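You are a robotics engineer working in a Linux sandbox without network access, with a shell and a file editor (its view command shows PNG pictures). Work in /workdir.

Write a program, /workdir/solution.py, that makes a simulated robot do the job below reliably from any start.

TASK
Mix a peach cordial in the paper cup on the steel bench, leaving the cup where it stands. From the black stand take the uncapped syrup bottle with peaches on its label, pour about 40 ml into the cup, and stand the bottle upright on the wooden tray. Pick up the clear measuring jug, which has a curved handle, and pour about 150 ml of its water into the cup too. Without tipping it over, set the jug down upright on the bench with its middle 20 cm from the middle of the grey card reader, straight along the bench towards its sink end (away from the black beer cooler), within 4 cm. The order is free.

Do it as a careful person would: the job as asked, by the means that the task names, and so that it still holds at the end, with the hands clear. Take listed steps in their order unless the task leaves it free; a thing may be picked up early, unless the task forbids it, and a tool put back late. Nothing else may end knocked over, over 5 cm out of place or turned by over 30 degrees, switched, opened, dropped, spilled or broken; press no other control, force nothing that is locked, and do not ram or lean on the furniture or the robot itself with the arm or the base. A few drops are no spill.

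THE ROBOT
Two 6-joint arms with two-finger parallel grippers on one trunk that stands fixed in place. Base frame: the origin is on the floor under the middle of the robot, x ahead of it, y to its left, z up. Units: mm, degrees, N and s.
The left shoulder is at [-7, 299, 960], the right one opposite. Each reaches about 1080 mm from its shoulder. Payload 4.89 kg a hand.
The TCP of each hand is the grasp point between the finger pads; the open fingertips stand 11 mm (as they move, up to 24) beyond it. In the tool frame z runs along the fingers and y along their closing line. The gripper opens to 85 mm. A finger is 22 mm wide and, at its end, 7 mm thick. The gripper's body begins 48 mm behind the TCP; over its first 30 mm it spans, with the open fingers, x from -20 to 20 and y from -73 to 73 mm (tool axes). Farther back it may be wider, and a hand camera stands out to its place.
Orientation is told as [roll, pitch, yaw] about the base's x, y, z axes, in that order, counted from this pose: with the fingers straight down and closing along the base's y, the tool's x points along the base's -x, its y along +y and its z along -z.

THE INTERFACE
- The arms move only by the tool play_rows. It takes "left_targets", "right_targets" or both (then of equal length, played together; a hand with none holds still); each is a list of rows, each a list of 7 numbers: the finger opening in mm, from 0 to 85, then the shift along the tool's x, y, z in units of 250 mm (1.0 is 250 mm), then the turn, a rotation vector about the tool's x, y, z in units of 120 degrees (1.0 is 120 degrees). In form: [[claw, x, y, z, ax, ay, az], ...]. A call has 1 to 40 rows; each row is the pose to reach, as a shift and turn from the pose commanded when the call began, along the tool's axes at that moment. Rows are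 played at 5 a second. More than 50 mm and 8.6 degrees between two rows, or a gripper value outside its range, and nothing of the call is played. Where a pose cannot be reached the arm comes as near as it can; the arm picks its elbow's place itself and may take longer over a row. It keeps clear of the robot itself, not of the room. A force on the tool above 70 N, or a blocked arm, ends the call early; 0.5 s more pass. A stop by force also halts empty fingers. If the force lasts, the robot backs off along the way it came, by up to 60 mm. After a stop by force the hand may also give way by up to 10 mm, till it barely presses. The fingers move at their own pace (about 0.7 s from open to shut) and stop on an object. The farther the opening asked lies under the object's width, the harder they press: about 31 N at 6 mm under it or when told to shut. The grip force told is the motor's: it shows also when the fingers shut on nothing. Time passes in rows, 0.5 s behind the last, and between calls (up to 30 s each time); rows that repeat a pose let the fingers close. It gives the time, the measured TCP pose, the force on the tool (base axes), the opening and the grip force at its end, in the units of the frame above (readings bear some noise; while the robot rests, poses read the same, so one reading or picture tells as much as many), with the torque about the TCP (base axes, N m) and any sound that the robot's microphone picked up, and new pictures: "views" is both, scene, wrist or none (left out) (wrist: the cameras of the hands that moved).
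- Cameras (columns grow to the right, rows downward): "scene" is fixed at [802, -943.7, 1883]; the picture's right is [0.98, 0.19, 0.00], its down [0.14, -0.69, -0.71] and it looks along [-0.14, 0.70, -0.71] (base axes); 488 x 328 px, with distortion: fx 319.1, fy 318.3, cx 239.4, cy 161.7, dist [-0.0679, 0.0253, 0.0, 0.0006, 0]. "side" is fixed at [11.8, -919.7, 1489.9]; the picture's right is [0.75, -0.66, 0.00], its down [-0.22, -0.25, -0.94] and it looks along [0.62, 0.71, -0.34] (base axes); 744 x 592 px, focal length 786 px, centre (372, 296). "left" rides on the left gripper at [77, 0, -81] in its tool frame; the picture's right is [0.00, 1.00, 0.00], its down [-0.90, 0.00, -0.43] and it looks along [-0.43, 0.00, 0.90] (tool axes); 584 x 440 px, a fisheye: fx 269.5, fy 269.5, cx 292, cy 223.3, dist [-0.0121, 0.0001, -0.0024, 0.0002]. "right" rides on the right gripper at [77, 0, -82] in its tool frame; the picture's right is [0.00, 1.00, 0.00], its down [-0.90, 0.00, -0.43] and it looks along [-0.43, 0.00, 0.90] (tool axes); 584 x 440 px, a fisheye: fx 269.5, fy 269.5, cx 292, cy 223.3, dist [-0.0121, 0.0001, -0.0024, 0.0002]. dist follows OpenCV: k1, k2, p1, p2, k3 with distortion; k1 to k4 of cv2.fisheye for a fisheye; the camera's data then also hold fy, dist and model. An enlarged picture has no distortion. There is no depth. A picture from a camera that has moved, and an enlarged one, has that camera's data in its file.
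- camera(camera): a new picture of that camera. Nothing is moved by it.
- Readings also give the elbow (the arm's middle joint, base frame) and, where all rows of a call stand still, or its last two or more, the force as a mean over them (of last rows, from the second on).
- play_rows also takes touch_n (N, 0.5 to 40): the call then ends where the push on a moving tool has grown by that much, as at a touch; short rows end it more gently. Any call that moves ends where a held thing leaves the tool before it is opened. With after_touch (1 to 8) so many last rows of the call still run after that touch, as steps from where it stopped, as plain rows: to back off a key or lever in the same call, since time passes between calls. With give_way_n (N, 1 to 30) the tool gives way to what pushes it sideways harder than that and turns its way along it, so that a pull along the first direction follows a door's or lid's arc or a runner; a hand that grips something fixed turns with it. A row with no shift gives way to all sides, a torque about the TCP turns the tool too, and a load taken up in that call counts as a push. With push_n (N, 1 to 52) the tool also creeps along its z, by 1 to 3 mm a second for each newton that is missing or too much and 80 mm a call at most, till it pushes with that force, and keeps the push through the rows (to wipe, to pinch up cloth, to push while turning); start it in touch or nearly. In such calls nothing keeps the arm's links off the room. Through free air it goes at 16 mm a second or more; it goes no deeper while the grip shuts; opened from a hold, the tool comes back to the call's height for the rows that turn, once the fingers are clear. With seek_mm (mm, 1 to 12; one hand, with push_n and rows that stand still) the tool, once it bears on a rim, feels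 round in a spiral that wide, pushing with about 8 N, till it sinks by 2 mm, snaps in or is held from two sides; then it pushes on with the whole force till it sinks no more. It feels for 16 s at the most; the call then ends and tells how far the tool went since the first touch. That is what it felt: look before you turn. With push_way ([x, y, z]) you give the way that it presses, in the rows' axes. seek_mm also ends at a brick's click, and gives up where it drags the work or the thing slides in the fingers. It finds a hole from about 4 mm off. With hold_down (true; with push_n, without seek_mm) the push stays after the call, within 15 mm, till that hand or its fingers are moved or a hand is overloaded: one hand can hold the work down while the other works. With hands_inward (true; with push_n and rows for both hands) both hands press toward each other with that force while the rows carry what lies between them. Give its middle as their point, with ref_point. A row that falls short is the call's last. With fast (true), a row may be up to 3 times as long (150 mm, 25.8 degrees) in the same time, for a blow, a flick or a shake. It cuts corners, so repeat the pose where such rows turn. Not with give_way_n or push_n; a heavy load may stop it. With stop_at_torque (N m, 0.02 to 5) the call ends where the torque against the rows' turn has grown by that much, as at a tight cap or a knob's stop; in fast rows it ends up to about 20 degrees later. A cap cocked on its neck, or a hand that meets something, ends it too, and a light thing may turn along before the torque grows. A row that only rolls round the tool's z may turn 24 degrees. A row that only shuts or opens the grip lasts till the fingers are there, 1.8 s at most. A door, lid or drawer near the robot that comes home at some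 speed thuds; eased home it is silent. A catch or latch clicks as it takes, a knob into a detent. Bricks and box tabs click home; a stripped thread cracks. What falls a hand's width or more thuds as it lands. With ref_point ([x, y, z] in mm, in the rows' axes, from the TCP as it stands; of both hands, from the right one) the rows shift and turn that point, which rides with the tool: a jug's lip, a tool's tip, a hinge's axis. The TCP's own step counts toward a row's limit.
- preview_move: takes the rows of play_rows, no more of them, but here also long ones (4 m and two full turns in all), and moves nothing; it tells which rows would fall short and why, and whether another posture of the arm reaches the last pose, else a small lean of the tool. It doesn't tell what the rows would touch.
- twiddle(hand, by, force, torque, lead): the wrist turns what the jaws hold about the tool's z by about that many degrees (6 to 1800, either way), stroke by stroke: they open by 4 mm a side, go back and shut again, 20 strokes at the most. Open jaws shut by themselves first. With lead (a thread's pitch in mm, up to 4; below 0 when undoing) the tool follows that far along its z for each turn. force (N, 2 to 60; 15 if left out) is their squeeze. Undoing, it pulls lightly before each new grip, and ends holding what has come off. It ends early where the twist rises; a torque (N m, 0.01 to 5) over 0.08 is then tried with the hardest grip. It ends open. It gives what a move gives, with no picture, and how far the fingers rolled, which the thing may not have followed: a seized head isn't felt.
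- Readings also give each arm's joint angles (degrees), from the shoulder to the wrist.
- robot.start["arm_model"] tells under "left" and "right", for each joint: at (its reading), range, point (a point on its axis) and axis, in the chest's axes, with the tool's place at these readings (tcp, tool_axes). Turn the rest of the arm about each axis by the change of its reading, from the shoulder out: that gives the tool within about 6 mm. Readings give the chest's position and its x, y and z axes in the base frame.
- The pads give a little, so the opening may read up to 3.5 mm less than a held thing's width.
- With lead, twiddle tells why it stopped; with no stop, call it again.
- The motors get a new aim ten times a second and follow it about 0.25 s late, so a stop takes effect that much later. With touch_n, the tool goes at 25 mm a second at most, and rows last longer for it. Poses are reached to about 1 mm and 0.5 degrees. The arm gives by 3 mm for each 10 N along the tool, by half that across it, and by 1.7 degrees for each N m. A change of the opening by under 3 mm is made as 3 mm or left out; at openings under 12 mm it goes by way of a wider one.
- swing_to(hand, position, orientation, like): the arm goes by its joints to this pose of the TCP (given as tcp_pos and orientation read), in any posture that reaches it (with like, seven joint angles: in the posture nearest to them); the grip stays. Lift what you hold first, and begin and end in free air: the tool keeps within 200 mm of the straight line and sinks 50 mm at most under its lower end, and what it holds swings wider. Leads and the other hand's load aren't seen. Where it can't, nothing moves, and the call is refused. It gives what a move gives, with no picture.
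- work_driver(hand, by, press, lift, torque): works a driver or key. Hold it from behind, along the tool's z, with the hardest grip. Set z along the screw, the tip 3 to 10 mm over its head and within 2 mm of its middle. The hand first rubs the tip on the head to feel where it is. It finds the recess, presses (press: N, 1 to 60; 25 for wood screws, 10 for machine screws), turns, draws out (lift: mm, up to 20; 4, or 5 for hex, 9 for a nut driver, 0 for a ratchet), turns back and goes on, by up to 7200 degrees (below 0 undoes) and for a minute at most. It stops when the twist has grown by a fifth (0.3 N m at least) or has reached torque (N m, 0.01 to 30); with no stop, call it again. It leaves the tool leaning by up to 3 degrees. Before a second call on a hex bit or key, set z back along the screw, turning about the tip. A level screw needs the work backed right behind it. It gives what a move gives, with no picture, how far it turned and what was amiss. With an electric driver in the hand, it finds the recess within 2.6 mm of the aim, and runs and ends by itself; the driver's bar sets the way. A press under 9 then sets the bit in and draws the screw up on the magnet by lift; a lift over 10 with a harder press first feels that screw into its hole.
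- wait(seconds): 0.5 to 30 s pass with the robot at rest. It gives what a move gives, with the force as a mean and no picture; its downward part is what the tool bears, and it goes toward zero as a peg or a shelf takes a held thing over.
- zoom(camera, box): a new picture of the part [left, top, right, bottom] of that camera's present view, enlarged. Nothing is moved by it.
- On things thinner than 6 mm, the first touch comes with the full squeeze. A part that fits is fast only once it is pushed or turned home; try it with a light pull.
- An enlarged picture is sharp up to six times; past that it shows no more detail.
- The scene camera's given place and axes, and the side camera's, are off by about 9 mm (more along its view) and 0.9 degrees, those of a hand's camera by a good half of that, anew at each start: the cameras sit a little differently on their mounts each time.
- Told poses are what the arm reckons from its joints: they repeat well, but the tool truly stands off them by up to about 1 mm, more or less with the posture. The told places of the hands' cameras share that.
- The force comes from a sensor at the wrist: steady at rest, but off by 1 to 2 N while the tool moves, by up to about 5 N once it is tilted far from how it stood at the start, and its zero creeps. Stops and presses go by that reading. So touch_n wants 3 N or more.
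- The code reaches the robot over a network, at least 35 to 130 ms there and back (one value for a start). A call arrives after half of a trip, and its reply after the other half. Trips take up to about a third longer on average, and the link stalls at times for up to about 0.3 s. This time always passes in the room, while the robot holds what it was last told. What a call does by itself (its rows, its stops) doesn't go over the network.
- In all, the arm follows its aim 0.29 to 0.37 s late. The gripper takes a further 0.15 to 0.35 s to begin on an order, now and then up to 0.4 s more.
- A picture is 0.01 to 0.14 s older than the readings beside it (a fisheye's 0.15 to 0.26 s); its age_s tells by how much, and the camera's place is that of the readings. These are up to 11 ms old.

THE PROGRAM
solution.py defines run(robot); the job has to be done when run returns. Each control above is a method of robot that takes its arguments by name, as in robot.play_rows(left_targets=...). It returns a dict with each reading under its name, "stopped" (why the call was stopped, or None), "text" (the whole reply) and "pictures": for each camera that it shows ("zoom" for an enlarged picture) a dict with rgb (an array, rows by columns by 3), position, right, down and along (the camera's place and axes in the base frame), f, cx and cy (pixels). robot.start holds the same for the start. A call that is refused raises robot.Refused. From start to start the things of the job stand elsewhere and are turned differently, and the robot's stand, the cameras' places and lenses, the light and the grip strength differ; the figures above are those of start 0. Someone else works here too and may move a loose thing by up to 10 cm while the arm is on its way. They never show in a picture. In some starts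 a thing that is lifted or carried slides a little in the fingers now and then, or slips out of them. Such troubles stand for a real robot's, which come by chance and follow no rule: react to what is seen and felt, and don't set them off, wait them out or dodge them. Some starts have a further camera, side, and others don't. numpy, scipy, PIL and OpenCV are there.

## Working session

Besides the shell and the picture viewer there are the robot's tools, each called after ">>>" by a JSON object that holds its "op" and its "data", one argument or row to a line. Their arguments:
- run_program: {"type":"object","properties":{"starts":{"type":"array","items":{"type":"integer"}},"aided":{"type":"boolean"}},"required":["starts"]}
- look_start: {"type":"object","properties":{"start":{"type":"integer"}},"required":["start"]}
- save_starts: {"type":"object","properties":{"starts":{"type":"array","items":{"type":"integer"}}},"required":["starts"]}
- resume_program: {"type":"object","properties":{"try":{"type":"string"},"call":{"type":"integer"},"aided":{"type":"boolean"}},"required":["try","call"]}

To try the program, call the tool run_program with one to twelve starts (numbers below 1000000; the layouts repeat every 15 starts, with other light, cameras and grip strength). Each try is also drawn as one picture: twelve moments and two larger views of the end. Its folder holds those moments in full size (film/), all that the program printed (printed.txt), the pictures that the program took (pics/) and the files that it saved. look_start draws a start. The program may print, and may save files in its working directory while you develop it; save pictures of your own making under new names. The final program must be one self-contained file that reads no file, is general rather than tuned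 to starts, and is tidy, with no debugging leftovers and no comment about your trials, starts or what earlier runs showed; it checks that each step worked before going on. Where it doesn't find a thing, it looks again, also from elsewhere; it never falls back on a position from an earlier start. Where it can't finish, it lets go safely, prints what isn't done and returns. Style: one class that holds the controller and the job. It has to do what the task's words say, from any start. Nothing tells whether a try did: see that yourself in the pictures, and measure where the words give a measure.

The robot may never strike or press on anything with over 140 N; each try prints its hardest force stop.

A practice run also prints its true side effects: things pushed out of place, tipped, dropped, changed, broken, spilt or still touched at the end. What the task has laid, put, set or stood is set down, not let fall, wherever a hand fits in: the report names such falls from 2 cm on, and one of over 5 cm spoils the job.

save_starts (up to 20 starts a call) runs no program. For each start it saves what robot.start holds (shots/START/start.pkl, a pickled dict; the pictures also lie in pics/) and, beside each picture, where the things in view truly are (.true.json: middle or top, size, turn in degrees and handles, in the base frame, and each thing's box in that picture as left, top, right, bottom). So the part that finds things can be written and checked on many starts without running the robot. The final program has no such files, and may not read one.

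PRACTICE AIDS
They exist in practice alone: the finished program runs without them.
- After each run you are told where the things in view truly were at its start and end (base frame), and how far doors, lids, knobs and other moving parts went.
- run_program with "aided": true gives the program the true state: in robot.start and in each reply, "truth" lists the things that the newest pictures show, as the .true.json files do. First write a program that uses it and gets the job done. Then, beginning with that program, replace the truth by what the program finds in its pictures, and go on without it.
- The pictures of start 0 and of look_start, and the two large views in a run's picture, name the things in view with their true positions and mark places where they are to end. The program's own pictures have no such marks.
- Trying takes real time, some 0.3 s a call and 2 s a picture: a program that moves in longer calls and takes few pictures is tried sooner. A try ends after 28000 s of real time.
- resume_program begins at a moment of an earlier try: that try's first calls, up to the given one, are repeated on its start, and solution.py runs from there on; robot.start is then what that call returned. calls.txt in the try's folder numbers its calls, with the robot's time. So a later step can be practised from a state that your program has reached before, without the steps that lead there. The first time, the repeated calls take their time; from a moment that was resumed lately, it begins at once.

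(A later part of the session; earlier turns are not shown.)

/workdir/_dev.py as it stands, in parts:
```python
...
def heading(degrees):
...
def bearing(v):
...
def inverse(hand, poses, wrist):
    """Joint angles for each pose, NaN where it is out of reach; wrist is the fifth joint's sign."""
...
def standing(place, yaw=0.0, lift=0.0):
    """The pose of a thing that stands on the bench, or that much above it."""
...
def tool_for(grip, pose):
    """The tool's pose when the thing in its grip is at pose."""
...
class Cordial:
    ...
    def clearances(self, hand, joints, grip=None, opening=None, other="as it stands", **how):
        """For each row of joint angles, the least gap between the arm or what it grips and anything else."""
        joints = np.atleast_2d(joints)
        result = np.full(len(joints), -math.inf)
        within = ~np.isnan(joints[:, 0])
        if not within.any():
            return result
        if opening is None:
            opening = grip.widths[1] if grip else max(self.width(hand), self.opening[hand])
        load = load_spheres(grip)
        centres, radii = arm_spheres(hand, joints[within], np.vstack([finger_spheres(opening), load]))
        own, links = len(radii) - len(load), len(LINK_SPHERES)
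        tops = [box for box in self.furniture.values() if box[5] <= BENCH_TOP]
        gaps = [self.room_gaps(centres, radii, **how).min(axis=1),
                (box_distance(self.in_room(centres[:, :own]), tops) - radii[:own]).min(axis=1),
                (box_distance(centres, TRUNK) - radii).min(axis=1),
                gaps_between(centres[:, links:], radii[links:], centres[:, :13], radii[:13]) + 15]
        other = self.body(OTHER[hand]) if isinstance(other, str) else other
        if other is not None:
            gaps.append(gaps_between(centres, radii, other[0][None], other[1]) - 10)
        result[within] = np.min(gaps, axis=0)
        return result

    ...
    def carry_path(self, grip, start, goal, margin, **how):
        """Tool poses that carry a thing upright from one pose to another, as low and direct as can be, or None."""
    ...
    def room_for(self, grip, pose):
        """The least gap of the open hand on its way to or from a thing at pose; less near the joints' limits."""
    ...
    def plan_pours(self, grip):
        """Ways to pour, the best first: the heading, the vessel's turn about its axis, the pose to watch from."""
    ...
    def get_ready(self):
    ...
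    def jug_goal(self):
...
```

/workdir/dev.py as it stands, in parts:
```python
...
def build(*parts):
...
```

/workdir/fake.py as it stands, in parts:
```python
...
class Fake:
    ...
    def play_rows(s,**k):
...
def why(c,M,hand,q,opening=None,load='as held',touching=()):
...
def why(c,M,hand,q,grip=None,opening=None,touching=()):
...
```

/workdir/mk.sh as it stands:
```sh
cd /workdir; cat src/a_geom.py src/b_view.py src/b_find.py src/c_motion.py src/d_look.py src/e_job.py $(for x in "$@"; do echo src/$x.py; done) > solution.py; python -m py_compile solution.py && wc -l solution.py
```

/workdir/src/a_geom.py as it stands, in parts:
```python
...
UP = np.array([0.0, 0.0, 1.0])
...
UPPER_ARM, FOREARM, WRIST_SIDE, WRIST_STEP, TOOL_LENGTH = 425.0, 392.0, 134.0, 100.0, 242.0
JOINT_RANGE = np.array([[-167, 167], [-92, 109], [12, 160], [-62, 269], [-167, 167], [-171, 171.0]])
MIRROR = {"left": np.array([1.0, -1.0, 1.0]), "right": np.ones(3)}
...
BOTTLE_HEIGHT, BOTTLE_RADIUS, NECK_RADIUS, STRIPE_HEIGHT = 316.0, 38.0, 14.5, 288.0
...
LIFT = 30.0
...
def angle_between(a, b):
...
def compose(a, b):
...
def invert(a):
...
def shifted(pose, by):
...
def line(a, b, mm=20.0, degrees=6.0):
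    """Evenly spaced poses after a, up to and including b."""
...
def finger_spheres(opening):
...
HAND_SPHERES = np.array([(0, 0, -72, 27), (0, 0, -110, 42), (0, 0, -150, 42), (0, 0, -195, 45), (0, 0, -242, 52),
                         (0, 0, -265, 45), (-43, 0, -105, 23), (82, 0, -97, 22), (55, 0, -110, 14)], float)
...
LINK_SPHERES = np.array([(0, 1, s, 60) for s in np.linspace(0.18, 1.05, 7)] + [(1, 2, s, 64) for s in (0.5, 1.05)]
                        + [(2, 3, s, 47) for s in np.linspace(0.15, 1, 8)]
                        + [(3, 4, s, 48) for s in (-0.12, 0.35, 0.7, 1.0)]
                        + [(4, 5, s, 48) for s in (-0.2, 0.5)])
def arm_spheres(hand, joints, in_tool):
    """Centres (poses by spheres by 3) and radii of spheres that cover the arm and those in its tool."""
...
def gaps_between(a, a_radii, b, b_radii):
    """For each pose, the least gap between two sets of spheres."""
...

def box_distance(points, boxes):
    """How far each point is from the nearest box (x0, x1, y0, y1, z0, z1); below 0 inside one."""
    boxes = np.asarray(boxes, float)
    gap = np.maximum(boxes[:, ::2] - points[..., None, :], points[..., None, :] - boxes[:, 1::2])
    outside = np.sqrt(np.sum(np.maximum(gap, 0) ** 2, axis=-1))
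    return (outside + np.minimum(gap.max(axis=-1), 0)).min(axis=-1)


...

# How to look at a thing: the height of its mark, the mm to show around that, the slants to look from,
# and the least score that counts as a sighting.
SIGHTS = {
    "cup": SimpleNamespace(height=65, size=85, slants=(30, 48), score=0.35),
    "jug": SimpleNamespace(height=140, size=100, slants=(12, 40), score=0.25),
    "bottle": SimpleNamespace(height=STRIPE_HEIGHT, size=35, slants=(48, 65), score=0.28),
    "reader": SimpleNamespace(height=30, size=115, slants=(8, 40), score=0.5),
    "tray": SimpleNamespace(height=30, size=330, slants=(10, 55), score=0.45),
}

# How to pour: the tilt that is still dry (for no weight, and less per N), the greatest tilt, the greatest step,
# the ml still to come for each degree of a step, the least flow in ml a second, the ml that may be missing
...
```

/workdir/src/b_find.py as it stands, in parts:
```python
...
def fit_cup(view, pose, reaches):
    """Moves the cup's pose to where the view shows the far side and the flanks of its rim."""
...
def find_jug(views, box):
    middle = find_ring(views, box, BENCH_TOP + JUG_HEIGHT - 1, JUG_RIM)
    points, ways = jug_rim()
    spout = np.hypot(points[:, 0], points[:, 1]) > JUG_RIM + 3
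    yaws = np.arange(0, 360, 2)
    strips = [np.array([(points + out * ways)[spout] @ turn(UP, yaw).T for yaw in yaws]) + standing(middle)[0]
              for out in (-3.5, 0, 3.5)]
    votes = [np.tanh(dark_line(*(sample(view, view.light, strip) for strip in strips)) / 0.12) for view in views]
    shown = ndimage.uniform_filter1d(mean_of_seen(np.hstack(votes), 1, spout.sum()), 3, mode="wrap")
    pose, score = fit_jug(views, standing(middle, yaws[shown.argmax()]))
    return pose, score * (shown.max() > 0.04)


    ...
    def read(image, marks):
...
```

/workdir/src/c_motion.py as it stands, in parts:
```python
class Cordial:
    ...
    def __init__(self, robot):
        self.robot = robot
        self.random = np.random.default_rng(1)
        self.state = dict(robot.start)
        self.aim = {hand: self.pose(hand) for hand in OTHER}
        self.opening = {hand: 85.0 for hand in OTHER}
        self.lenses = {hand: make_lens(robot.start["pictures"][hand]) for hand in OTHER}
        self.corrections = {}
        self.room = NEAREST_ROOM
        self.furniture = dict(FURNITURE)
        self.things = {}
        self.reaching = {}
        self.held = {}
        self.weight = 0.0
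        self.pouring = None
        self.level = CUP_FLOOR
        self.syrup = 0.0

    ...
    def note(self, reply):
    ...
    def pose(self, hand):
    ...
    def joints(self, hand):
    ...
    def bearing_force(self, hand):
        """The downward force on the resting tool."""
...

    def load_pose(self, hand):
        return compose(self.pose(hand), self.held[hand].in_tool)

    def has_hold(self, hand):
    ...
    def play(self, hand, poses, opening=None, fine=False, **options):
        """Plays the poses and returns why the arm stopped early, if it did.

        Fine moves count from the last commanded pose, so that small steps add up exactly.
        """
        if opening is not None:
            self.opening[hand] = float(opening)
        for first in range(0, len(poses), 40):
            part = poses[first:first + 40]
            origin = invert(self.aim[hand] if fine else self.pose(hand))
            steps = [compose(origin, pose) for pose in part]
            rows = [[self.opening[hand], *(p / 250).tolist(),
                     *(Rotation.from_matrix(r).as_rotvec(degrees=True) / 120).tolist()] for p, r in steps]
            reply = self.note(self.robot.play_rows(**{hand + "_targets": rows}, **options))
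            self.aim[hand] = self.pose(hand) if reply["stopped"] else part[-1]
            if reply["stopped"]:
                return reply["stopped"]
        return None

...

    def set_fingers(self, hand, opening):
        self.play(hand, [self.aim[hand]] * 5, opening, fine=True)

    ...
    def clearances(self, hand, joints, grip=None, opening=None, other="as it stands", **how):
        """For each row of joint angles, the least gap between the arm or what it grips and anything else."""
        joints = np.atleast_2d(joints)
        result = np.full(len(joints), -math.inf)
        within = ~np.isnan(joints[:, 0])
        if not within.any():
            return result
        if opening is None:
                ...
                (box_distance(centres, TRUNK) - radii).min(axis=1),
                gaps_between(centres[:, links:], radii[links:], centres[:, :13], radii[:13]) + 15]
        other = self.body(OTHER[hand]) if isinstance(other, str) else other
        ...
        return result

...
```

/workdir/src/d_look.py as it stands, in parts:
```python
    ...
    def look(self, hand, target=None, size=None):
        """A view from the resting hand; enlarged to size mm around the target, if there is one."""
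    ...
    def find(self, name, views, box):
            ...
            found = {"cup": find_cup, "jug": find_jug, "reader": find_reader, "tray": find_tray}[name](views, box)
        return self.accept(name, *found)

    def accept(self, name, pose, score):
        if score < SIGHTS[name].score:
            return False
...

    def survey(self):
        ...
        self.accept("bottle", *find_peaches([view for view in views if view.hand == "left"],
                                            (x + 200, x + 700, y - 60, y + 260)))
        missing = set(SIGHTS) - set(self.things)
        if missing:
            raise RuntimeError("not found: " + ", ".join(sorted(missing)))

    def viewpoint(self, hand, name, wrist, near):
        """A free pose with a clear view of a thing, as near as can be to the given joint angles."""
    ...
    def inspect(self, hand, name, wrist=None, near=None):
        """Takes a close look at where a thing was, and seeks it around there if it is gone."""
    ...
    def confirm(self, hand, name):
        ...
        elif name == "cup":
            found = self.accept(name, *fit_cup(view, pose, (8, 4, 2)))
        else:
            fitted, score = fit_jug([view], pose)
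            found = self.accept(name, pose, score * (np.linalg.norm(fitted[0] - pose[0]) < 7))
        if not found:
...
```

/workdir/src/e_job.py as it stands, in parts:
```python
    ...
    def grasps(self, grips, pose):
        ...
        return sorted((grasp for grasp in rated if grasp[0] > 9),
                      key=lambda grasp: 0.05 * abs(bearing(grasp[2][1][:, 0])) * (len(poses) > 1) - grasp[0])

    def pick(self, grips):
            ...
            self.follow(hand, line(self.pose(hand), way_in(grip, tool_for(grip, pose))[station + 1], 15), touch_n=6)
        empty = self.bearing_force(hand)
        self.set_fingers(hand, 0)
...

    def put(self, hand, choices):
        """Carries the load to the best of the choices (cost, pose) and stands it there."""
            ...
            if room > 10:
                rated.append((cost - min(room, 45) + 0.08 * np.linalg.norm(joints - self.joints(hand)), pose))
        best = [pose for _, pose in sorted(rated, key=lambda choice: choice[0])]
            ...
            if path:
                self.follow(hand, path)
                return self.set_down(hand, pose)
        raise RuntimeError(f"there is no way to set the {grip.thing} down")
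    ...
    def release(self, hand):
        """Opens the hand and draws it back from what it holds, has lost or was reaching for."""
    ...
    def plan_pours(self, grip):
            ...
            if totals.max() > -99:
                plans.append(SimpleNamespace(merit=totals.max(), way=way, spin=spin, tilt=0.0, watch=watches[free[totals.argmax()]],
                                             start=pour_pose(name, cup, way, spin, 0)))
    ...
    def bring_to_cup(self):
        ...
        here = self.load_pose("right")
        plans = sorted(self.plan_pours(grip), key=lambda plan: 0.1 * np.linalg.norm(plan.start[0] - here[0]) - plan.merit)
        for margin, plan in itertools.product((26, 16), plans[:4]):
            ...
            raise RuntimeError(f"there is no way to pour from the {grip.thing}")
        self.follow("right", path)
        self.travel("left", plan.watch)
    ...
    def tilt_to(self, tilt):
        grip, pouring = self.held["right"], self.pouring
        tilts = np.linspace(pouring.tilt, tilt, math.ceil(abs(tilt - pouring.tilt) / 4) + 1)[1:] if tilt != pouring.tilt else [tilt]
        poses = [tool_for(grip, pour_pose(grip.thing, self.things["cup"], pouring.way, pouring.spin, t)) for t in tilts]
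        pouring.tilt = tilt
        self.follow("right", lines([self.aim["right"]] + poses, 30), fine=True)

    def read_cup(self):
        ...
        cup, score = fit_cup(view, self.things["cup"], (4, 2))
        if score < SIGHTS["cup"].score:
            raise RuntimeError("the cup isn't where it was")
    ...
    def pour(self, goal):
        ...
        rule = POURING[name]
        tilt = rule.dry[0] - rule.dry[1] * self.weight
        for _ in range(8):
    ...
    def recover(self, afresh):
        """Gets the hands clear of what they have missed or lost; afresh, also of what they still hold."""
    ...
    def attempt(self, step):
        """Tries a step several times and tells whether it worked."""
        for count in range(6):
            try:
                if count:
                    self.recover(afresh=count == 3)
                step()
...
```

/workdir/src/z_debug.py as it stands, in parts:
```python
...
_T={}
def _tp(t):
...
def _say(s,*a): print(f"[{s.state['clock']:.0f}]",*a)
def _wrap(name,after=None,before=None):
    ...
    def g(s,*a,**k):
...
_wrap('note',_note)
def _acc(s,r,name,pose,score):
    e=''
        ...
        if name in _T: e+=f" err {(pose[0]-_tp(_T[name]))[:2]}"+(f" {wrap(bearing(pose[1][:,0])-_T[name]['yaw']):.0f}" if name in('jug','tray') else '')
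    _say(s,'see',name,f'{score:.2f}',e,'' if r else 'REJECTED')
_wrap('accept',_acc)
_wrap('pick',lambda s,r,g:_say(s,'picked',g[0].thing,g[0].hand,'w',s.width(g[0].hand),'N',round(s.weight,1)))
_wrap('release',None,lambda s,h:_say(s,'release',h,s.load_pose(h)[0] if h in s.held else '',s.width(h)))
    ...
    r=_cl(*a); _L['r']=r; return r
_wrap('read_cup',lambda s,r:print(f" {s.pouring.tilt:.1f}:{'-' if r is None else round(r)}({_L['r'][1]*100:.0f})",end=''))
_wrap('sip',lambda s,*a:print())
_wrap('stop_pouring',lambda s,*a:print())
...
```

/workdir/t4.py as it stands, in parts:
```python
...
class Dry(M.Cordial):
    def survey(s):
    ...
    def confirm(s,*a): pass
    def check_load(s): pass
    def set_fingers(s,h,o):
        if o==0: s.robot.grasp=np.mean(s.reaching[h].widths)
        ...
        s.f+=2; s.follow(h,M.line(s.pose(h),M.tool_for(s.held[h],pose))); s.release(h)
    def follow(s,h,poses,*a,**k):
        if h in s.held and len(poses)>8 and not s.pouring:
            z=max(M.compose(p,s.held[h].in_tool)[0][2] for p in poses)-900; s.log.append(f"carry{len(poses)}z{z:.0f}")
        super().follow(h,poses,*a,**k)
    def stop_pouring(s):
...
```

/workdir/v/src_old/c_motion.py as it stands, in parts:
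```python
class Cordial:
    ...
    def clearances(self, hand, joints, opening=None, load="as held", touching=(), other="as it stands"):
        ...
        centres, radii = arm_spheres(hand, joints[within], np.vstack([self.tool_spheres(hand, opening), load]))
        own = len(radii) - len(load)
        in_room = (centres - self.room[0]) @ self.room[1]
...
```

View /workdir/v/a.png

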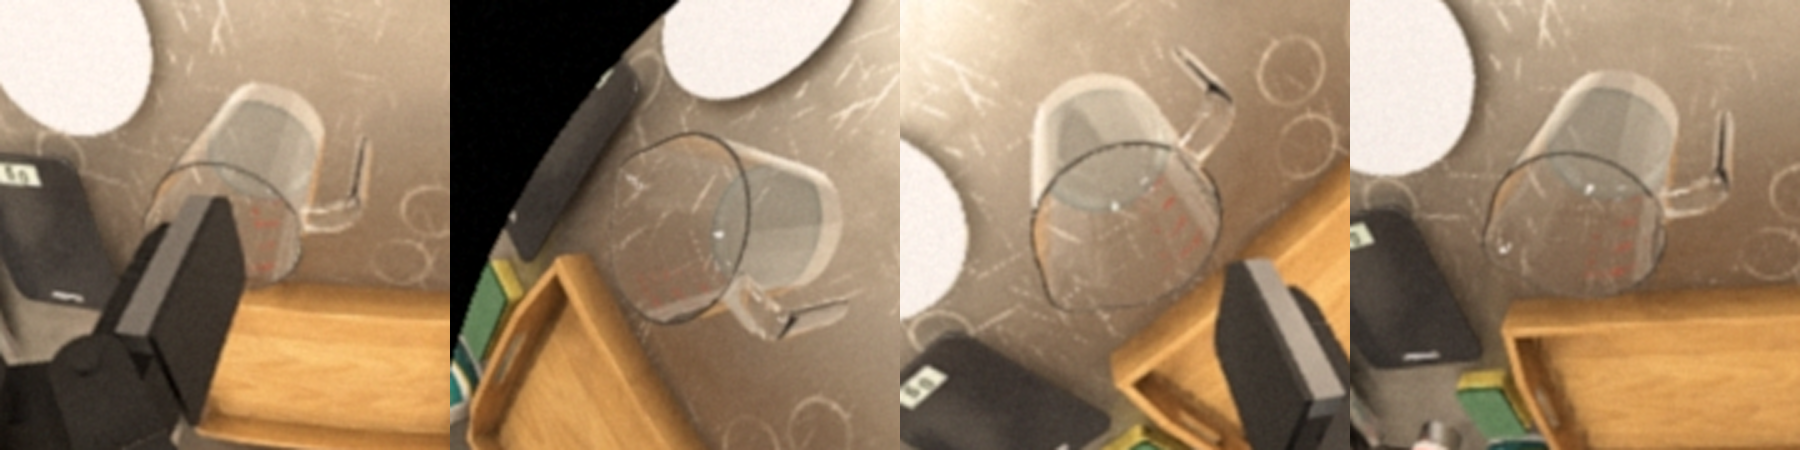

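```bash
cd /workdir && cat > ed.py <<'EOF'
A='src/a_geom.py'; V='src/b_view.py'; F='src/b_find.py'; C='src/c_motion.py'; L='src/d_look.py'; J='src/e_job.py'; Z='src/z_debug.py'
def sub(f,a,b):
    s=open(f).read(); assert s.count(a)==1,(f,s.count(a),a); open(f,'w').write(s.replace(a,b))
def swap(f,first,nxt,new):
    s=open(f).read(); i=s.index(first); j=s.index(nxt,i+len(first)) if nxt else len(s); open(f,'w').write(s[:i]+new+s[j:])
EOF
python - <<'EOF'
import os; os.chdir('/workdir')
from ed import *
sub(A,"[-62, 269], [-167, 167], [-171","[-62, 269], [-143, 143], [-171")
sub(C,"gaps_between(centres[:, links:], radii[links:], centres[:, :13], radii[:13]) + 15]","2 * gaps_between(centres[:, links:], radii[links:], centres[:, :13], radii[:13]) - 10]")
swap(A,"# How to look at a thing","# How to pour",'''# How to look at a thing: the height of its mark, the mm to show around that, the slants to look from,
# and the least scores that count as a sighting from afar and from near by.
SIGHTS = {
    "cup": SimpleNamespace(height=65, size=85, slants=(30, 48), far=0.35, near=0.35),
    "jug": SimpleNamespace(height=140, size=100, slants=(12, 40), far=0.04, near=0.45),
    "bottle": SimpleNamespace(height=STRIPE_HEIGHT, size=35, slants=(48, 65), far=0.25, near=0.55),
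    "reader": SimpleNamespace(height=30, size=115, slants=(8, 40), far=0.5, near=0.55),
    "tray": SimpleNamespace(height=30, size=330, slants=(10, 55), far=0.5, near=0.4),
}

''')
sub(F,"return pose, score * (shown.max() > 0.04)","return pose, score * (1.0 if shown.max() > 0.06 else 0.4)")
sub(L,"return self.accept(name, *found)","return self.accept(name, *found, SIGHTS[name].far if len(views) > 1 or box[1] - box[0] > 99 else SIGHTS[name].near)")
sub(L,'''    def accept(self, name, pose, score):
        if score < SIGHTS[name].score:''','''    def accept(self, name, pose, score, least):
        if score < least:''')
sub(L,"(x + 200, x + 700, y - 60, y + 260)))","(x + 200, x + 700, y - 60, y + 260)), SIGHTS[\"bottle\"].far)")
sub(L,'''", ".join(sorted(missing)))
''','''", ".join(sorted(missing)))
        self.inspect("right", "jug")
''')
sub(L,"*fit_cup(view, pose, (8, 4, 2)))","*fit_cup(view, pose, (8, 4, 2)), SIGHTS[name].near)")
sub(L,"(np.linalg.norm(fitted[0] - pose[0]) < 7))","(np.linalg.norm(fitted[0] - pose[0]) < 7), 0.27)")
sub(J,'SIGHTS["cup"].score','SIGHTS["cup"].near')
sub(Z,"def _acc(s,r,name,pose,score):","def _acc(s,r,name,pose,score,least):")
swap(C,"        for first in range(0, len(poses), 40):","    def set_fingers",'''        while poses:
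            origin = invert(self.aim[hand] if fine else self.pose(hand))
            steps = [compose(origin, pose) for pose in poses[:40]]
            shifts = np.array([shift for shift, _ in steps])
            spins = Rotation.from_matrix([axes for _, axes in steps]).as_rotvec(degrees=True)
            count = np.argmax(np.r_[np.linalg.norm(spins, axis=1), 180] > 160)
            rows = np.column_stack([np.full(len(steps), self.opening[hand]), shifts / 250, spins / 120])[:count]
            stopped = self.note(self.robot.play_rows(**{hand + "_targets": rows.tolist()}, **options))["stopped"]
            aim, here, poses = poses[count - 1], self.pose(hand), poses[count:]
            if not stopped and (np.linalg.norm(here[0] - aim[0]) > 8 or angle_between(here[1], aim[1]) > 4):
                stopped = "fell short"
            self.aim[hand] = here if stopped else aim
            if stopped:
                return stopped
        return None

    def follow(self, hand, poses, opening=None, **options):
        """Plays the poses and checks that the hand got there with what it holds."""
        stopped = self.play(hand, poses, opening, **options)
        if stopped:
            raise RuntimeError(f"the {hand} arm {stopped}")
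        if hand in self.held and not self.has_hold(hand):
            raise RuntimeError(f"the {hand} hand has lost its hold")

''')
sub(C,"        self.weight = 0.0\n","        self.setbacks = 0\n")
sub(C,'''    def load_pose(self''','''    def weigh(self, hand):
        """The weight that hangs on the hand, which has to stand as it did when it took the load."""
        return self.bearing_force(hand) - self.held[hand].tare

    def whim(self):
        """Chance that lets other choices come first after setbacks."""
        return self.random.normal(0, 4 * max(self.setbacks - 1, 0))

    def load_pose(self''')
swap(J,"        empty = self.bearing_force(hand)","    def put(self",'''        tare = self.bearing_force(hand)
        self.set_fingers(hand, 0)
        load = self.held[hand] = SimpleNamespace(kind=self.reaching.pop(hand), tare=tare, weight=3.0, **vars(grip))
        del self.things[name]
        if not self.has_hold(hand):
            raise RuntimeError(f"the {hand} hand has missed the {name}")
        self.look(hand)
        self.follow(hand, line(self.pose(hand), shifted(self.pose(hand), LIFT * UP), 8))
        load.weight = self.check_load(hand)

    def check_load(self, hand):
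        """Returns the weight of the load, but lets go of one that has slipped down and stands."""
        load, weight = self.held[hand], self.weigh(hand)
        self.look(hand)
        if weight < 0.4 * load.weight or not self.has_hold(hand):
            self.release(hand)
            raise RuntimeError(f"the {load.thing} has slipped in the {hand} hand")
        return weight

    def carry(self, hand, path):
        """Takes the load along the path gently, and checks on it time and again."""
        alarms = 0
        while path:
            stopped = self.play(hand, path[:8], touch_n=4)
            self.check_load(hand)
            alarms += bool(stopped)
            if alarms > 3:
                raise RuntimeError(f"the {hand} arm {stopped}")
            here = self.pose(hand)
            done = np.argmin([np.linalg.norm(p - here[0]) + 4 * angle_between(r, here[1]) for p, r in path[:8]])
            path = path[done + (not stopped):]

''')
sub(J,'''                self.follow(hand, path)
                return self.set_down''','''                self.carry(hand, path)
                return self.set_down''')
sub(J,'self.follow("right", path)','self.carry("right", path)')
sub(J,"0.08 * np.linalg.norm(joints - self.joints(hand)), pose))","0.08 * np.linalg.norm(joints - self.joints(hand)) + self.whim(), pose))")
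sub(J,"- here[0]) - plan.merit)","- here[0]) - plan.merit + self.whim())")
sub(J,"(len(poses) > 1) - grasp[0])","(len(poses) > 1) - grasp[0] + self.whim())")
sub(J,"rule.dry[1] * self.weight",'rule.dry[1] * self.held["right"].weight')
sub(J,'''        tilts = np.linspace(pouring.tilt, tilt, math.ceil(abs(tilt - pouring.tilt) / 4) + 1)[1:] if tilt != pouring.tilt else [tilt]
''','''        now = math.degrees(math.acos(min(compose(self.aim["right"], grip.in_tool)[1][2, 2], 1.0)))
        tilts = np.linspace(now, tilt, int(abs(tilt - now) / 4) + 2)[1:]
''')
sub(J,"        pouring.tilt = tilt\n","")
sub(J,"spin=spin, tilt=0.0, ","spin=spin, ")
sub(J,'''        for count in range(6):
            try:
                if count:
                    self.recover(afresh=count == 3)''','''        for self.setbacks in range(9):
            try:
                if self.setbacks:
                    self.recover(afresh=self.setbacks % 4 == 0)''')
sub(Z,"round(s.weight,1)","round(s.held[g[0].hand].weight,1)")
sub(Z,"{s.pouring.tilt:.1f}","{_L['t']:.1f}")
sub(Z,"_wrap('sip'","""_wrap('tilt_to',None,lambda s,t:_L.update(t=t))
_W=[]
_wrap('weigh',lambda s,r,h:_W.append(round(r,1)))
def _car(s,r,h,p): _say(s,'carried',_W); _W.clear()
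_wrap('carry',_car)
_wrap('play',lambda s,r,h,p,*a,**k:r and len(p)<=8 and h in s.held and k.get('touch_n') and _say(s,'touch',s.state[h+'_ft_force'],'z',round(s.load_pose(h)[0][2]-900)))
_wrap('sip'""")
sub(Z,"    _say(s,'see',name,f'{score:.2f}',e,'' if r else 'REJECTED')","    if not r or score<0.6 or (name in _T and np.linalg.norm((pose[0]-_tp(_T[name]))[:2])>(8 if name=='tray' or s.state['clock']<45 else 3.5)): _say(s,'see',name,f'{score:.2f}',e,'' if r else 'REJECTED')")
s=open('t4.py').read()
s=s.replace("    def check_load(s): pass\n","    def check_load(s,h): return 5.0\n").replace("def follow(s,h,poses,*a,**k):","def carry(s,h,poses,*a,**k):").replace("super().follow(h,poses,*a,**k)","super().carry(h,poses,*a,**k)")
open('t4.py','w').write(s)
EOF
sh mk.sh z_debug; (OMP_NUM_THREADS=1 python t4.py 0 0 1 2 3 4 5 6 7 > v/d1.txt 2>&1 &); OMP_NUM_THREADS=1 python t4.py 0 8 9 10 11 12 13 14 > v/d2.txt 2>&1; sleep 20; cat v/d1.txt v/d2.txt | grep -v "^Done"
```

```text
1670 solution.py
Still running in the background as job /tmp/bash_jobs.1000/4889f04c8512 (pid 4179).
```

```bash
cd /workdir && cat v/d1.txt v/d2.txt | grep -v "^Done" | cut -c1-300
```

```text
== 0
    739 rows 11 s carry25z30 | put bottle [500. 160.] 0 room 48 | carry9z30 | way 330,90 | carry66z90 | put bottle [ 960. -475.] 0 room 46 | carry47z30 | way 150,180 | carry45z30 | put jug [ 694. -283.] -50 room 56
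== 1
    672 rows 10 s carry24z30 | put bottle [860.  70.] 0 room 81 | way 160,-90 | carry41z90 | put bottle [ 926. -500.] 20 room 46 | carry35z30 | way 120,180 | carry25z30 | put jug [ 578. -258.] -50 room 51
== 2
    738 rows 12 s carry19z30 | put bottle [635. 260.] 0 room 93 | way 280,90 | carry58z90 | put bottle [ 998. -336.] -20 room 47 | carry35z30 | way 180,180 | carry30z30 | put jug [ 581. -267.] -20 room 51
== 3
    708 rows 11 s carry16z30 | put bottle [725. 210.] 0 room 105 | way 150,-90 | carry57z90 | put bottle [ 987. -404.] 10 room 46 | carry43z30 | way 350,180 | carry44z30 | put jug [ 683. -255.] 140 room 51
== 4
add water: there is no way to pour from the jug
add water: there is no way to pour from the jug
add water: there is no way to pour from the jug
add water: there is no way to pour from the jug
add water: there is no way to pour from the jug
add water: there is no way to pour from the jug
add water: there is no way to pour from the jug
add water: there is no way to pour from the jug
add water: there is no way to pour from the jug
Not done: add water, stand jug by reader, clear hands
    903 rows 181 s carry32z30 | put bottle [725. -20.] 0 room 49 | way 100,-90 | carry44z90 | put bottle [ 960. -475.] 0 room 46 | carry13z30 | put jug [ 680. -155.] 140 room 66 | put jug [ 680. -155.] 140 room 46 | carry12z30 | put jug [ 815. -155.] 180 room 56 | put jug [ 815. -155.] 180 room 56
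== 5
    682 rows 11 s carry15z30 | put bottle [770. 160.] 0 room 94 | carry12z30 | way 170,-90 | carry48z90 | put bottle [ 966. -410.] 30 room 49 | carry39z30 | way 10,180 | carry37z30 | put jug [ 570. -238.] 160 room 43
== 6
    683 rows 12 s carry35z30 | put bottle [500.  20.] -20 room 97 | carry19z30 | way 0,90 | carry73z90 | put bottle [ 917. -541.] -10 room 46 | carry21z30 | way 30,180 | carry29z30 | put jug [ 704. -211.] 180 room 66
== 7
    674 rows 15 s carry29z30 | put bottle [590. -70.] -20 room 94 | way 110,-90 | carry51z90 | put bottle [ 960. -525.] -30 room 49 | carry38z30 | way 30,180 | carry34z30 | put jug [ 833. -191.] 180 room 48
== 8
    736 rows 51 s carry35z30 | put bottle [630. -65.] 0 room 49 | carry9z30 | way 160,-90 | carry39z90 | put bottle [ 925. -469.] 30 room 48 | carry44z30 | way 330,180 | carry57z30 | put jug [605. -36.] 90 room 11
== 9
    740 rows 14 s carry47z30 | put bottle [500.  25.] -20 room 89 | carry22z30 | way 10,90 | carry57z90 | put bottle [ 934. -456.] 30 room 52 | carry42z90 | way 180,180 | carry46z60 | put jug [ 734. -145.] -60 room 19
== 10
    637 rows 48 s carry17z30 | put bottle [530. 210.] 0 room 78 | carry13z30 | way 160,-90 | carry38z90 | put bottle [ 838. -360.] 30 room 43 | carry39z30 | way 350,180 | carry37z30 | put jug [685. -59.] 140 room 51
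== 11
    714 rows 11 s carry20z30 | put bottle [815. 160.] 0 room 98 | carry9z30 | way 180,-90 | carry46z90 | put bottle [ 960. -475.] 30 room 49 | carry48z30 | way 120,180 | carry57z30 | put jug [ 627. -422.] -70 room 44
== 12
    679 rows 12 s carry28z30 | put bottle [860. -25.] 0 room 74 | carry9z30 | way 140,-90 | carry39z120 | put bottle [ 884. -513.] 10 room 46 | carry33z30 | way 120,180 | carry22z30 | put jug [ 587. -253.] -50 room 54
```

```bash
cd /workdir && pkill -f t4.py; cat > t5.py <<'EOF'
from dev import *
import re
M=build('a_geom.py','b_view.py','b_find.py','c_motion.py','d_look.py','e_job.py')
out=pickle.load(open('runs/019_start0/selfcol.pkl','rb'))
L=len(M.LINK_SPHERES); fs=M.finger_spheres(85)
def gaps(q):
    c,r=M.arm_spheres('right',q,fs); c=c[0]
    d=np.linalg.norm(c[L:,None]-c[None,:L],axis=2)-r[L:,None]-r[None,:L]
    return round(d[9:,:19].min()),round(d[6:9,:19].min())
h=[];f=[]
for w,q4,q6,Q,t in out:
    m=re.search(r"\(row (\d+): ([^;]*)", t)
    if m and 'body' in m[2]: h.append(gaps(Q[int(m[1])-1])[0]); f.append(gaps(Q[int(m[1])-2])[0])
    elif not m: f.append(gaps(Q[-1])[0])
print(sorted(h)); print(sorted(f))
for q5 in (90,110,120,130,140,150,160): print(q5,[gaps(np.array([0,25,65,90,q5,q6])) for q6 in range(-180,180,30)])
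print(gaps(np.array([42.8,40,65.8,2.2,-158.6,-39.6])))
EOF
python t5.py
```

```text
[-14, -11, -11, -11, -10, -10, -10, -10, -7, -7, -7, -5, -5, -5, -4, -4, -3, -3, 0, 0, 0, 4, 7, 7, 7, 7, 7, 7, 7, 10, 10, 10, 10, 10, 10, 13, 13, 13, 13, 13, 13, 13, 13, 15, 15, 15, 15, 15, 15, 15, 18, 18, 18, 19, 19, 19, 19, 19, 19, 19, 19, 19, 19, 19, 20, 20, 20, 20, 24, 24, 24, 24, 24, 24, 26]
[-4, -3, -2, -2, -2, -2, 0, 0, 0, 1, 3, 3, 4, 4, 4, 6, 8, 8, 8, 8, 8, 13, 13, 13, 13, 13, 13, 13, 15, 19, 19, 19, 19, 19, 19, 20, 20, 20, 20, 20, 20, 20, 20, 21, 21, 22, 24, 24, 24, 24, 24, 24, 24, 25, 25, 25, 26, 26, 26, 26, 26, 26, 26, 26, 26, 26, 26, 26, 26, 26, 26, 26, 27, 28, 28, 28, 28, 28, 28, 28, 28, 28, 28, 28, 28, 28, 28, 28, 34, 34, 34, 34, 34, 34, 36, 36, 36, 36, 36, 36, 36, 36, 36, 36, 56, 56, 56, 56, 56, 56, 56, 56]
90 [(136, 101), (124, 115), (122, 126), (132, 106), (149, 87), (154, 85), (136, 100), (124, 120), (122, 119), (132, 104), (149, 95), (154, 93)]
110 [(110, 75), (96, 91), (94, 105), (104, 79), (122, 59), (130, 56), (110, 72), (96, 97), (94, 97), (104, 81), (122, 69), (130, 67)]
120 [(91, 62), (77, 78), (79, 95), (89, 61), (108, 39), (115, 41), (91, 58), (77, 83), (79, 87), (89, 70), (108, 57), (115, 54)]
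130 [(72, 48), (55, 64), (58, 82), (75, 46), (94, 18), (98, 21), (72, 43), (55, 70), (58, 77), (75, 57), (94, 44), (98, 41)]
140 [(56, 35), (35, 51), (34, 70), (53, 35), (79, 1), (84, -1), (56, 28), (35, 56), (34, 65), (53, 44), (79, 29), (84, 26)]
150 [(44, 20), (19, 38), (13, 57), (30, 31), (58, -9), (74, -23), (44, 6), (19, 43), (13, 56), (30, 34), (58, 16), (74, 10)]
160 [(40, 4), (11, 23), (-5, 45), (7, 35), (34, -8), (64, -39), (40, -16), (11, 25), (-5, 51), (7, 29), (34, 9), (64, -2)]
(5, 40)
```

```bash
cd /workdir && python - <<'EOF'
import os; os.chdir('/workdir')
from ed import *
sub(A,"[-62, 269], [-143, 143], [-171","[-62, 269], [-167, 167], [-171")
sub(C,"2 * gaps_between(centres[:, links:], radii[links:], centres[:, :13], radii[:13]) - 10]","own_gaps(centres, radii)]")
sub(C,"own, links = len(radii) - len(load), len(LINK_SPHERES)","own = len(radii) - len(load)")
sub(A,"def box_distance(",'''def own_gaps(centres, radii):
    """For each pose of an arm's spheres, the leeway of its hand, camera and fingers from its own links."""
    hand, fingers = len(LINK_SPHERES), len(LINK_SPHERES) + len(HAND_SPHERES)

    def gaps(part, links):
        return gaps_between(centres[:, part], radii[part], centres[:, :links], radii[:links])

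    return np.min([gaps(slice(hand, fingers), 13) + 15, 2 * gaps(slice(fingers - 3, fingers), hand - 3) + 25,
                   2 * gaps(slice(fingers, None), hand - 3) - 45], axis=0)


def box_distance(''')
EOF
python -c "
from dev import *
M=build('a_geom.py'); print(len(M.LINK_SPHERES))"
sh mk.sh z_debug; (OMP_NUM_THREADS=1 timeout 250 python t4.py 0 4 > v/d1.txt 2>&1 &); OMP_NUM_THREADS=1 timeout 250 python t4.py 0 13 14 > v/d2.txt 2>&1; sleep 5; cat v/d1.txt v/d2.txt | grep -v "^Done"
```

```text
23
1681 solution.py
== 4
add water: there is no way to pour from the jug
add water: there is no way to pour from the jug
add water: there is no way to pour from the jug
add water: there is no way to pour from the jug
add water: there is no way to pour from the jug
add water: there is no way to pour from the jug
add water: there is no way to pour from the jug
add water: there is no way to pour from the jug
add water: there is no way to pour from the jug
Not done: add water, stand jug by reader, clear hands
    920 rows 177 s carry32z30 | put bottle [725. -20.] 0 room 102 | way 100,-90 | carry49z90 | put bottle [ 960. -475.] -40 room 46 | carry13z30 | put jug [ 680. -155.] 140 room 66 | put jug [ 725. -200.] 140 room 60 | carry12z30 | put jug [ 680. -200.] 180 room 66 | put jug [ 680. -200.] 180 room 66
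```

```bash
cd /workdir && cat > t6.py <<'EOF'
import sys; sys.argv=['x']
from t4 import *
for n in (4,13):
    f=Fake(n,M); c=Dry(f); c.n=n; c.log=[]; c.jit=0; c.get_ready(); c.survey()
    c.things['bottle']=M.standing(c.things['tray'][0],0,9)
    print(n,{k:(v[0][:2],round(M.bearing(v[1][:,0]))) for k,v in c.things.items()})
    for g in M.HANDLE_GRIPS:
        print(g.wrist, g.in_tool[0], 'pours',[(p.way,round(p.merit)) for p in c.plan_pours(g)],'pick room',round(max(c.room_for(g,c.things['jug']),-999)),
          'goal',[(y,round(r)) for y in range(0,360,10) for r in [c.room_for(g,M.standing(c.jug_goal()-7*M.heading(y),y))] if r>10])
        for p in c.plan_pours(g)[:1]: print('   ',M.inverse('right',[M.tool_for(g,p.start)],g.wrist), 'at jug',M.inverse('right',[M.tool_for(g,c.things['jug'])],g.wrist))
EOF
OMP_NUM_THREADS=1 python t6.py
```

```text
4 {'cup': (array([701., 148.]), 0), 'bottle': (array([ 960., -475.]), 0), 'jug': (array([ 618. , -335.7]), 94), 'tray': (array([ 960., -475.]), -90), 'reader': (array([949.,  29.]), 45)}
1 [-69.3 -96.   47. ] pours [(170, 77), (160, 70)] pick room -999 goal [(200, 23), (230, 35), (240, 26), (250, 16)]
    [[ 12.5  67.1  29.6 130.3  36.9 129.7]] at jug [[ 4.5 52.8 41.1 33.8 89.5  0.3]]
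1 [-69.3  96.   47. ] pours [(300, 70)] pick room -999 goal [(60, 19), (70, 12), (80, 12), (130, 28), (140, 51), (150, 33)]
    [[  51.2   49.5   68.9  176.6  108.3 -169. ]] at jug [[nan nan nan nan nan nan]]
-1 [-69.3 -96.   47. ] pours [(120, 78), (110, 78)] pick room -999 goal [(240, 20), (250, 17)]
    [[ 13.7  40.4  59.  -21.7 -75.9  -8.3]] at jug [[nan nan nan nan nan nan]]
-1 [-69.3  96.   47. ] pours [] pick room 66 goal [(100, 15), (110, 13), (120, 20), (130, 34), (140, 41)]
13 {'cup': (array([595., 246.]), 0), 'bottle': (array([ 926., -366.]), 0), 'jug': (array([ 641.7, -245.3]), -89), 'tray': (array([ 926., -366.]), 96), 'reader': (array([765., 160.]), 45)}
1 [-69.3 -96.   47. ] pours [] pick room -999 goal [(210, 29), (240, 22), (250, 44), (260, 20)]
1 [-69.3  96.   47. ] pours [(300, 74), (290, 74), (310, 71)] pick room -999 goal [(60, 11), (70, 12), (80, 12), (90, 13), (140, 26), (150, 52), (160, 65), (170, 64), (180, 58), (190, 42), (200, 24)]
    [[  62.2   55.7   56.5  167.9  117.5 -162.5]] at jug [[-3.7 55.4 36.  31.6 94.1 -2.4]]
-1 [-69.3 -96.   47. ] pours [] pick room 65 goal [(250, 52), (260, 57), (270, 49), (280, 36), (290, 23), (300, 17)]
-1 [-69.3  96.   47. ] pours [(350, 66), (340, 57), (330, 49), (320, 48)] pick room -999 goal [(80, 12), (90, 13), (100, 16), (110, 13), (120, 20), (130, 34), (140, 51), (150, 65), (160, 34)]
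    [[ 46.1  32.9  72.  -20.  -61.1 -18.6]] at jug [[nan nan nan nan nan nan]]
```

```bash
cd /workdir && cat > t6.py <<'EOF'
import sys; sys.argv=['x']
from t4 import *
for n in (4,13):
    f=Fake(n,M); c=Dry(f); c.n=n; c.log=[]; c.jit=0; c.get_ready(); c.survey()
    c.things['bottle']=M.standing(c.things['tray'][0],0,9); jug=c.things.pop('jug')
    for gi,g in enumerate(M.HANDLE_GRIPS):
        for p in c.plan_pours(g)[:3]:
            q=M.inverse('right',[M.tool_for(g,p.start)],g.wrist)
            print(n,gi,p.way,round(p.merit),q,'clear',c.clearances('right',q,g),end=' ')
            for y in ({0:[240,300,0],1:[140,100],2:[250,300],3:[140]}[gi]):
                s=M.standing((680,-155),y,30); t=time.time()
                r=c.room_for(g,M.standing((680,-155),y))
                P=c.carry_path(g,s,p.start,16) if r>9 else 'noroom'
                print(y,P if not isinstance(P,list) else len(P),round(time.time()-t,1),end=' | ')
            print(); why(c,M,'right',q,g)
EOF
OMP_NUM_THREADS=1 python t6.py
```

```text
4 0 170 77 [[ 12.5  67.1  29.6 130.3  36.9 129.7]] clear [17.2] 240 None 18.7 | 300 23 1.3 | 0 23 0.2 | 
[(17, 'cup', (0, 61)), (36, 'reader', (0, 63)), (57, 'tray', (0, 17)), (63, 'bottle cap', (0, 63))] own 42
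4 0 160 70 [[ 11.4  58.5  48.6 149.1  42.4 140.7]] clear [17.2] 240 None 18.9 | 300 27 0.3 | 0 22 0.2 | 
[(17, 'cup', (0, 61)), (21, 'reader', (0, 63)), (51, 'tray', (0, 17)), (84, 'bottle cap', (0, 63))] own 42
4 1 300 70 [[  51.2   49.5   68.9  176.6  108.3 -169. ]] clear [17.2] 140 None 8.1 | 100 noroom 0.0 | 
[(17, 'cup', (0, 61)), (59, 'beer glass', (0, 32)), (91, 'bench', (0, 21)), (96, 'keg', (0, 32))] own 42
4 2 120 78 [[ 13.7  40.4  59.  -21.7 -75.9  -8.3]] clear [17.2] 250 15 0.2 | 300 15 0.2 | 
[(17, 'cup', (0, 61)), (50, 'reader', (0, 63)), (96, 'bench', (0, 32)), (126, 'self', ())] own 42
4 2 110 78 [[ 16.7  34.7  68.2 -17.  -87.1  -1.7]] clear [17.2] 250 14 0.2 | 300 14 0.2 | 
[(17, 'cup', (0, 61)), (71, 'reader', (0, 43)), (95, 'bench', (0, 32)), (135, 'self', ())] own 42
13 1 300 74 [[  62.2   55.7   56.5  167.9  117.5 -162.5]] clear [17.2] 140 None 7.9 | 100 noroom 0.0 | 
[(17, 'cup', (0, 61)), (54, 'drip tray', (0, 32)), (85, 'beer glass', (0, 58)), (89, 'keg', (0, 21))] own 42
13 1 290 74 [[  62.7   63.8   39.8  155.4  126.  -155.2]] clear [17.2] 140 None 7.3 | 100 noroom 0.0 | 
[(17, 'cup', (0, 61)), (31, 'drip tray', (0, 35)), (61, 'beer glass', (0, 58)), (92, 'keg', (0, 21))] own 42
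13 1 310 71 [[  60.9   49.1   69.8  177.1  108.  -169.2]] clear [17.2] 140 None 8.7 | 100 noroom 0.0 | 
[(17, 'cup', (0, 61)), (84, 'drip tray', (0, 32)), (95, 'keg', (0, 32)), (102, 'bench', (0, 17))] own 42
13 3 350 66 [[ 46.1  32.9  72.  -20.  -61.1 -18.6]] clear [17.2] 140 34 0.2 | 
[(17, 'cup', (0, 61)), (82, 'other', ()), (96, 'bench', (0, 37)), (96, 'keg', (0, 32))] own 42
13 3 340 57 [[ 51.2  36.1  66.3 -19.1 -73.8  -9.7]] clear [17.2] 140 35 0.2 | 
[(17, 'cup', (0, 61)), (37, 'other', ()), (95, 'keg', (0, 32)), (100, 'bench', (0, 37))] own 42
13 3 330 49 [[ 55.4  41.6  56.7 -21.7 -86.   -2.3]] clear [17.2] 140 42 0.2 | 
[(17, 'cup', (0, 61)), (18, 'other', ()), (96, 'keg', (0, 32)), (111, 'bench', (0, 38))] own 42
```

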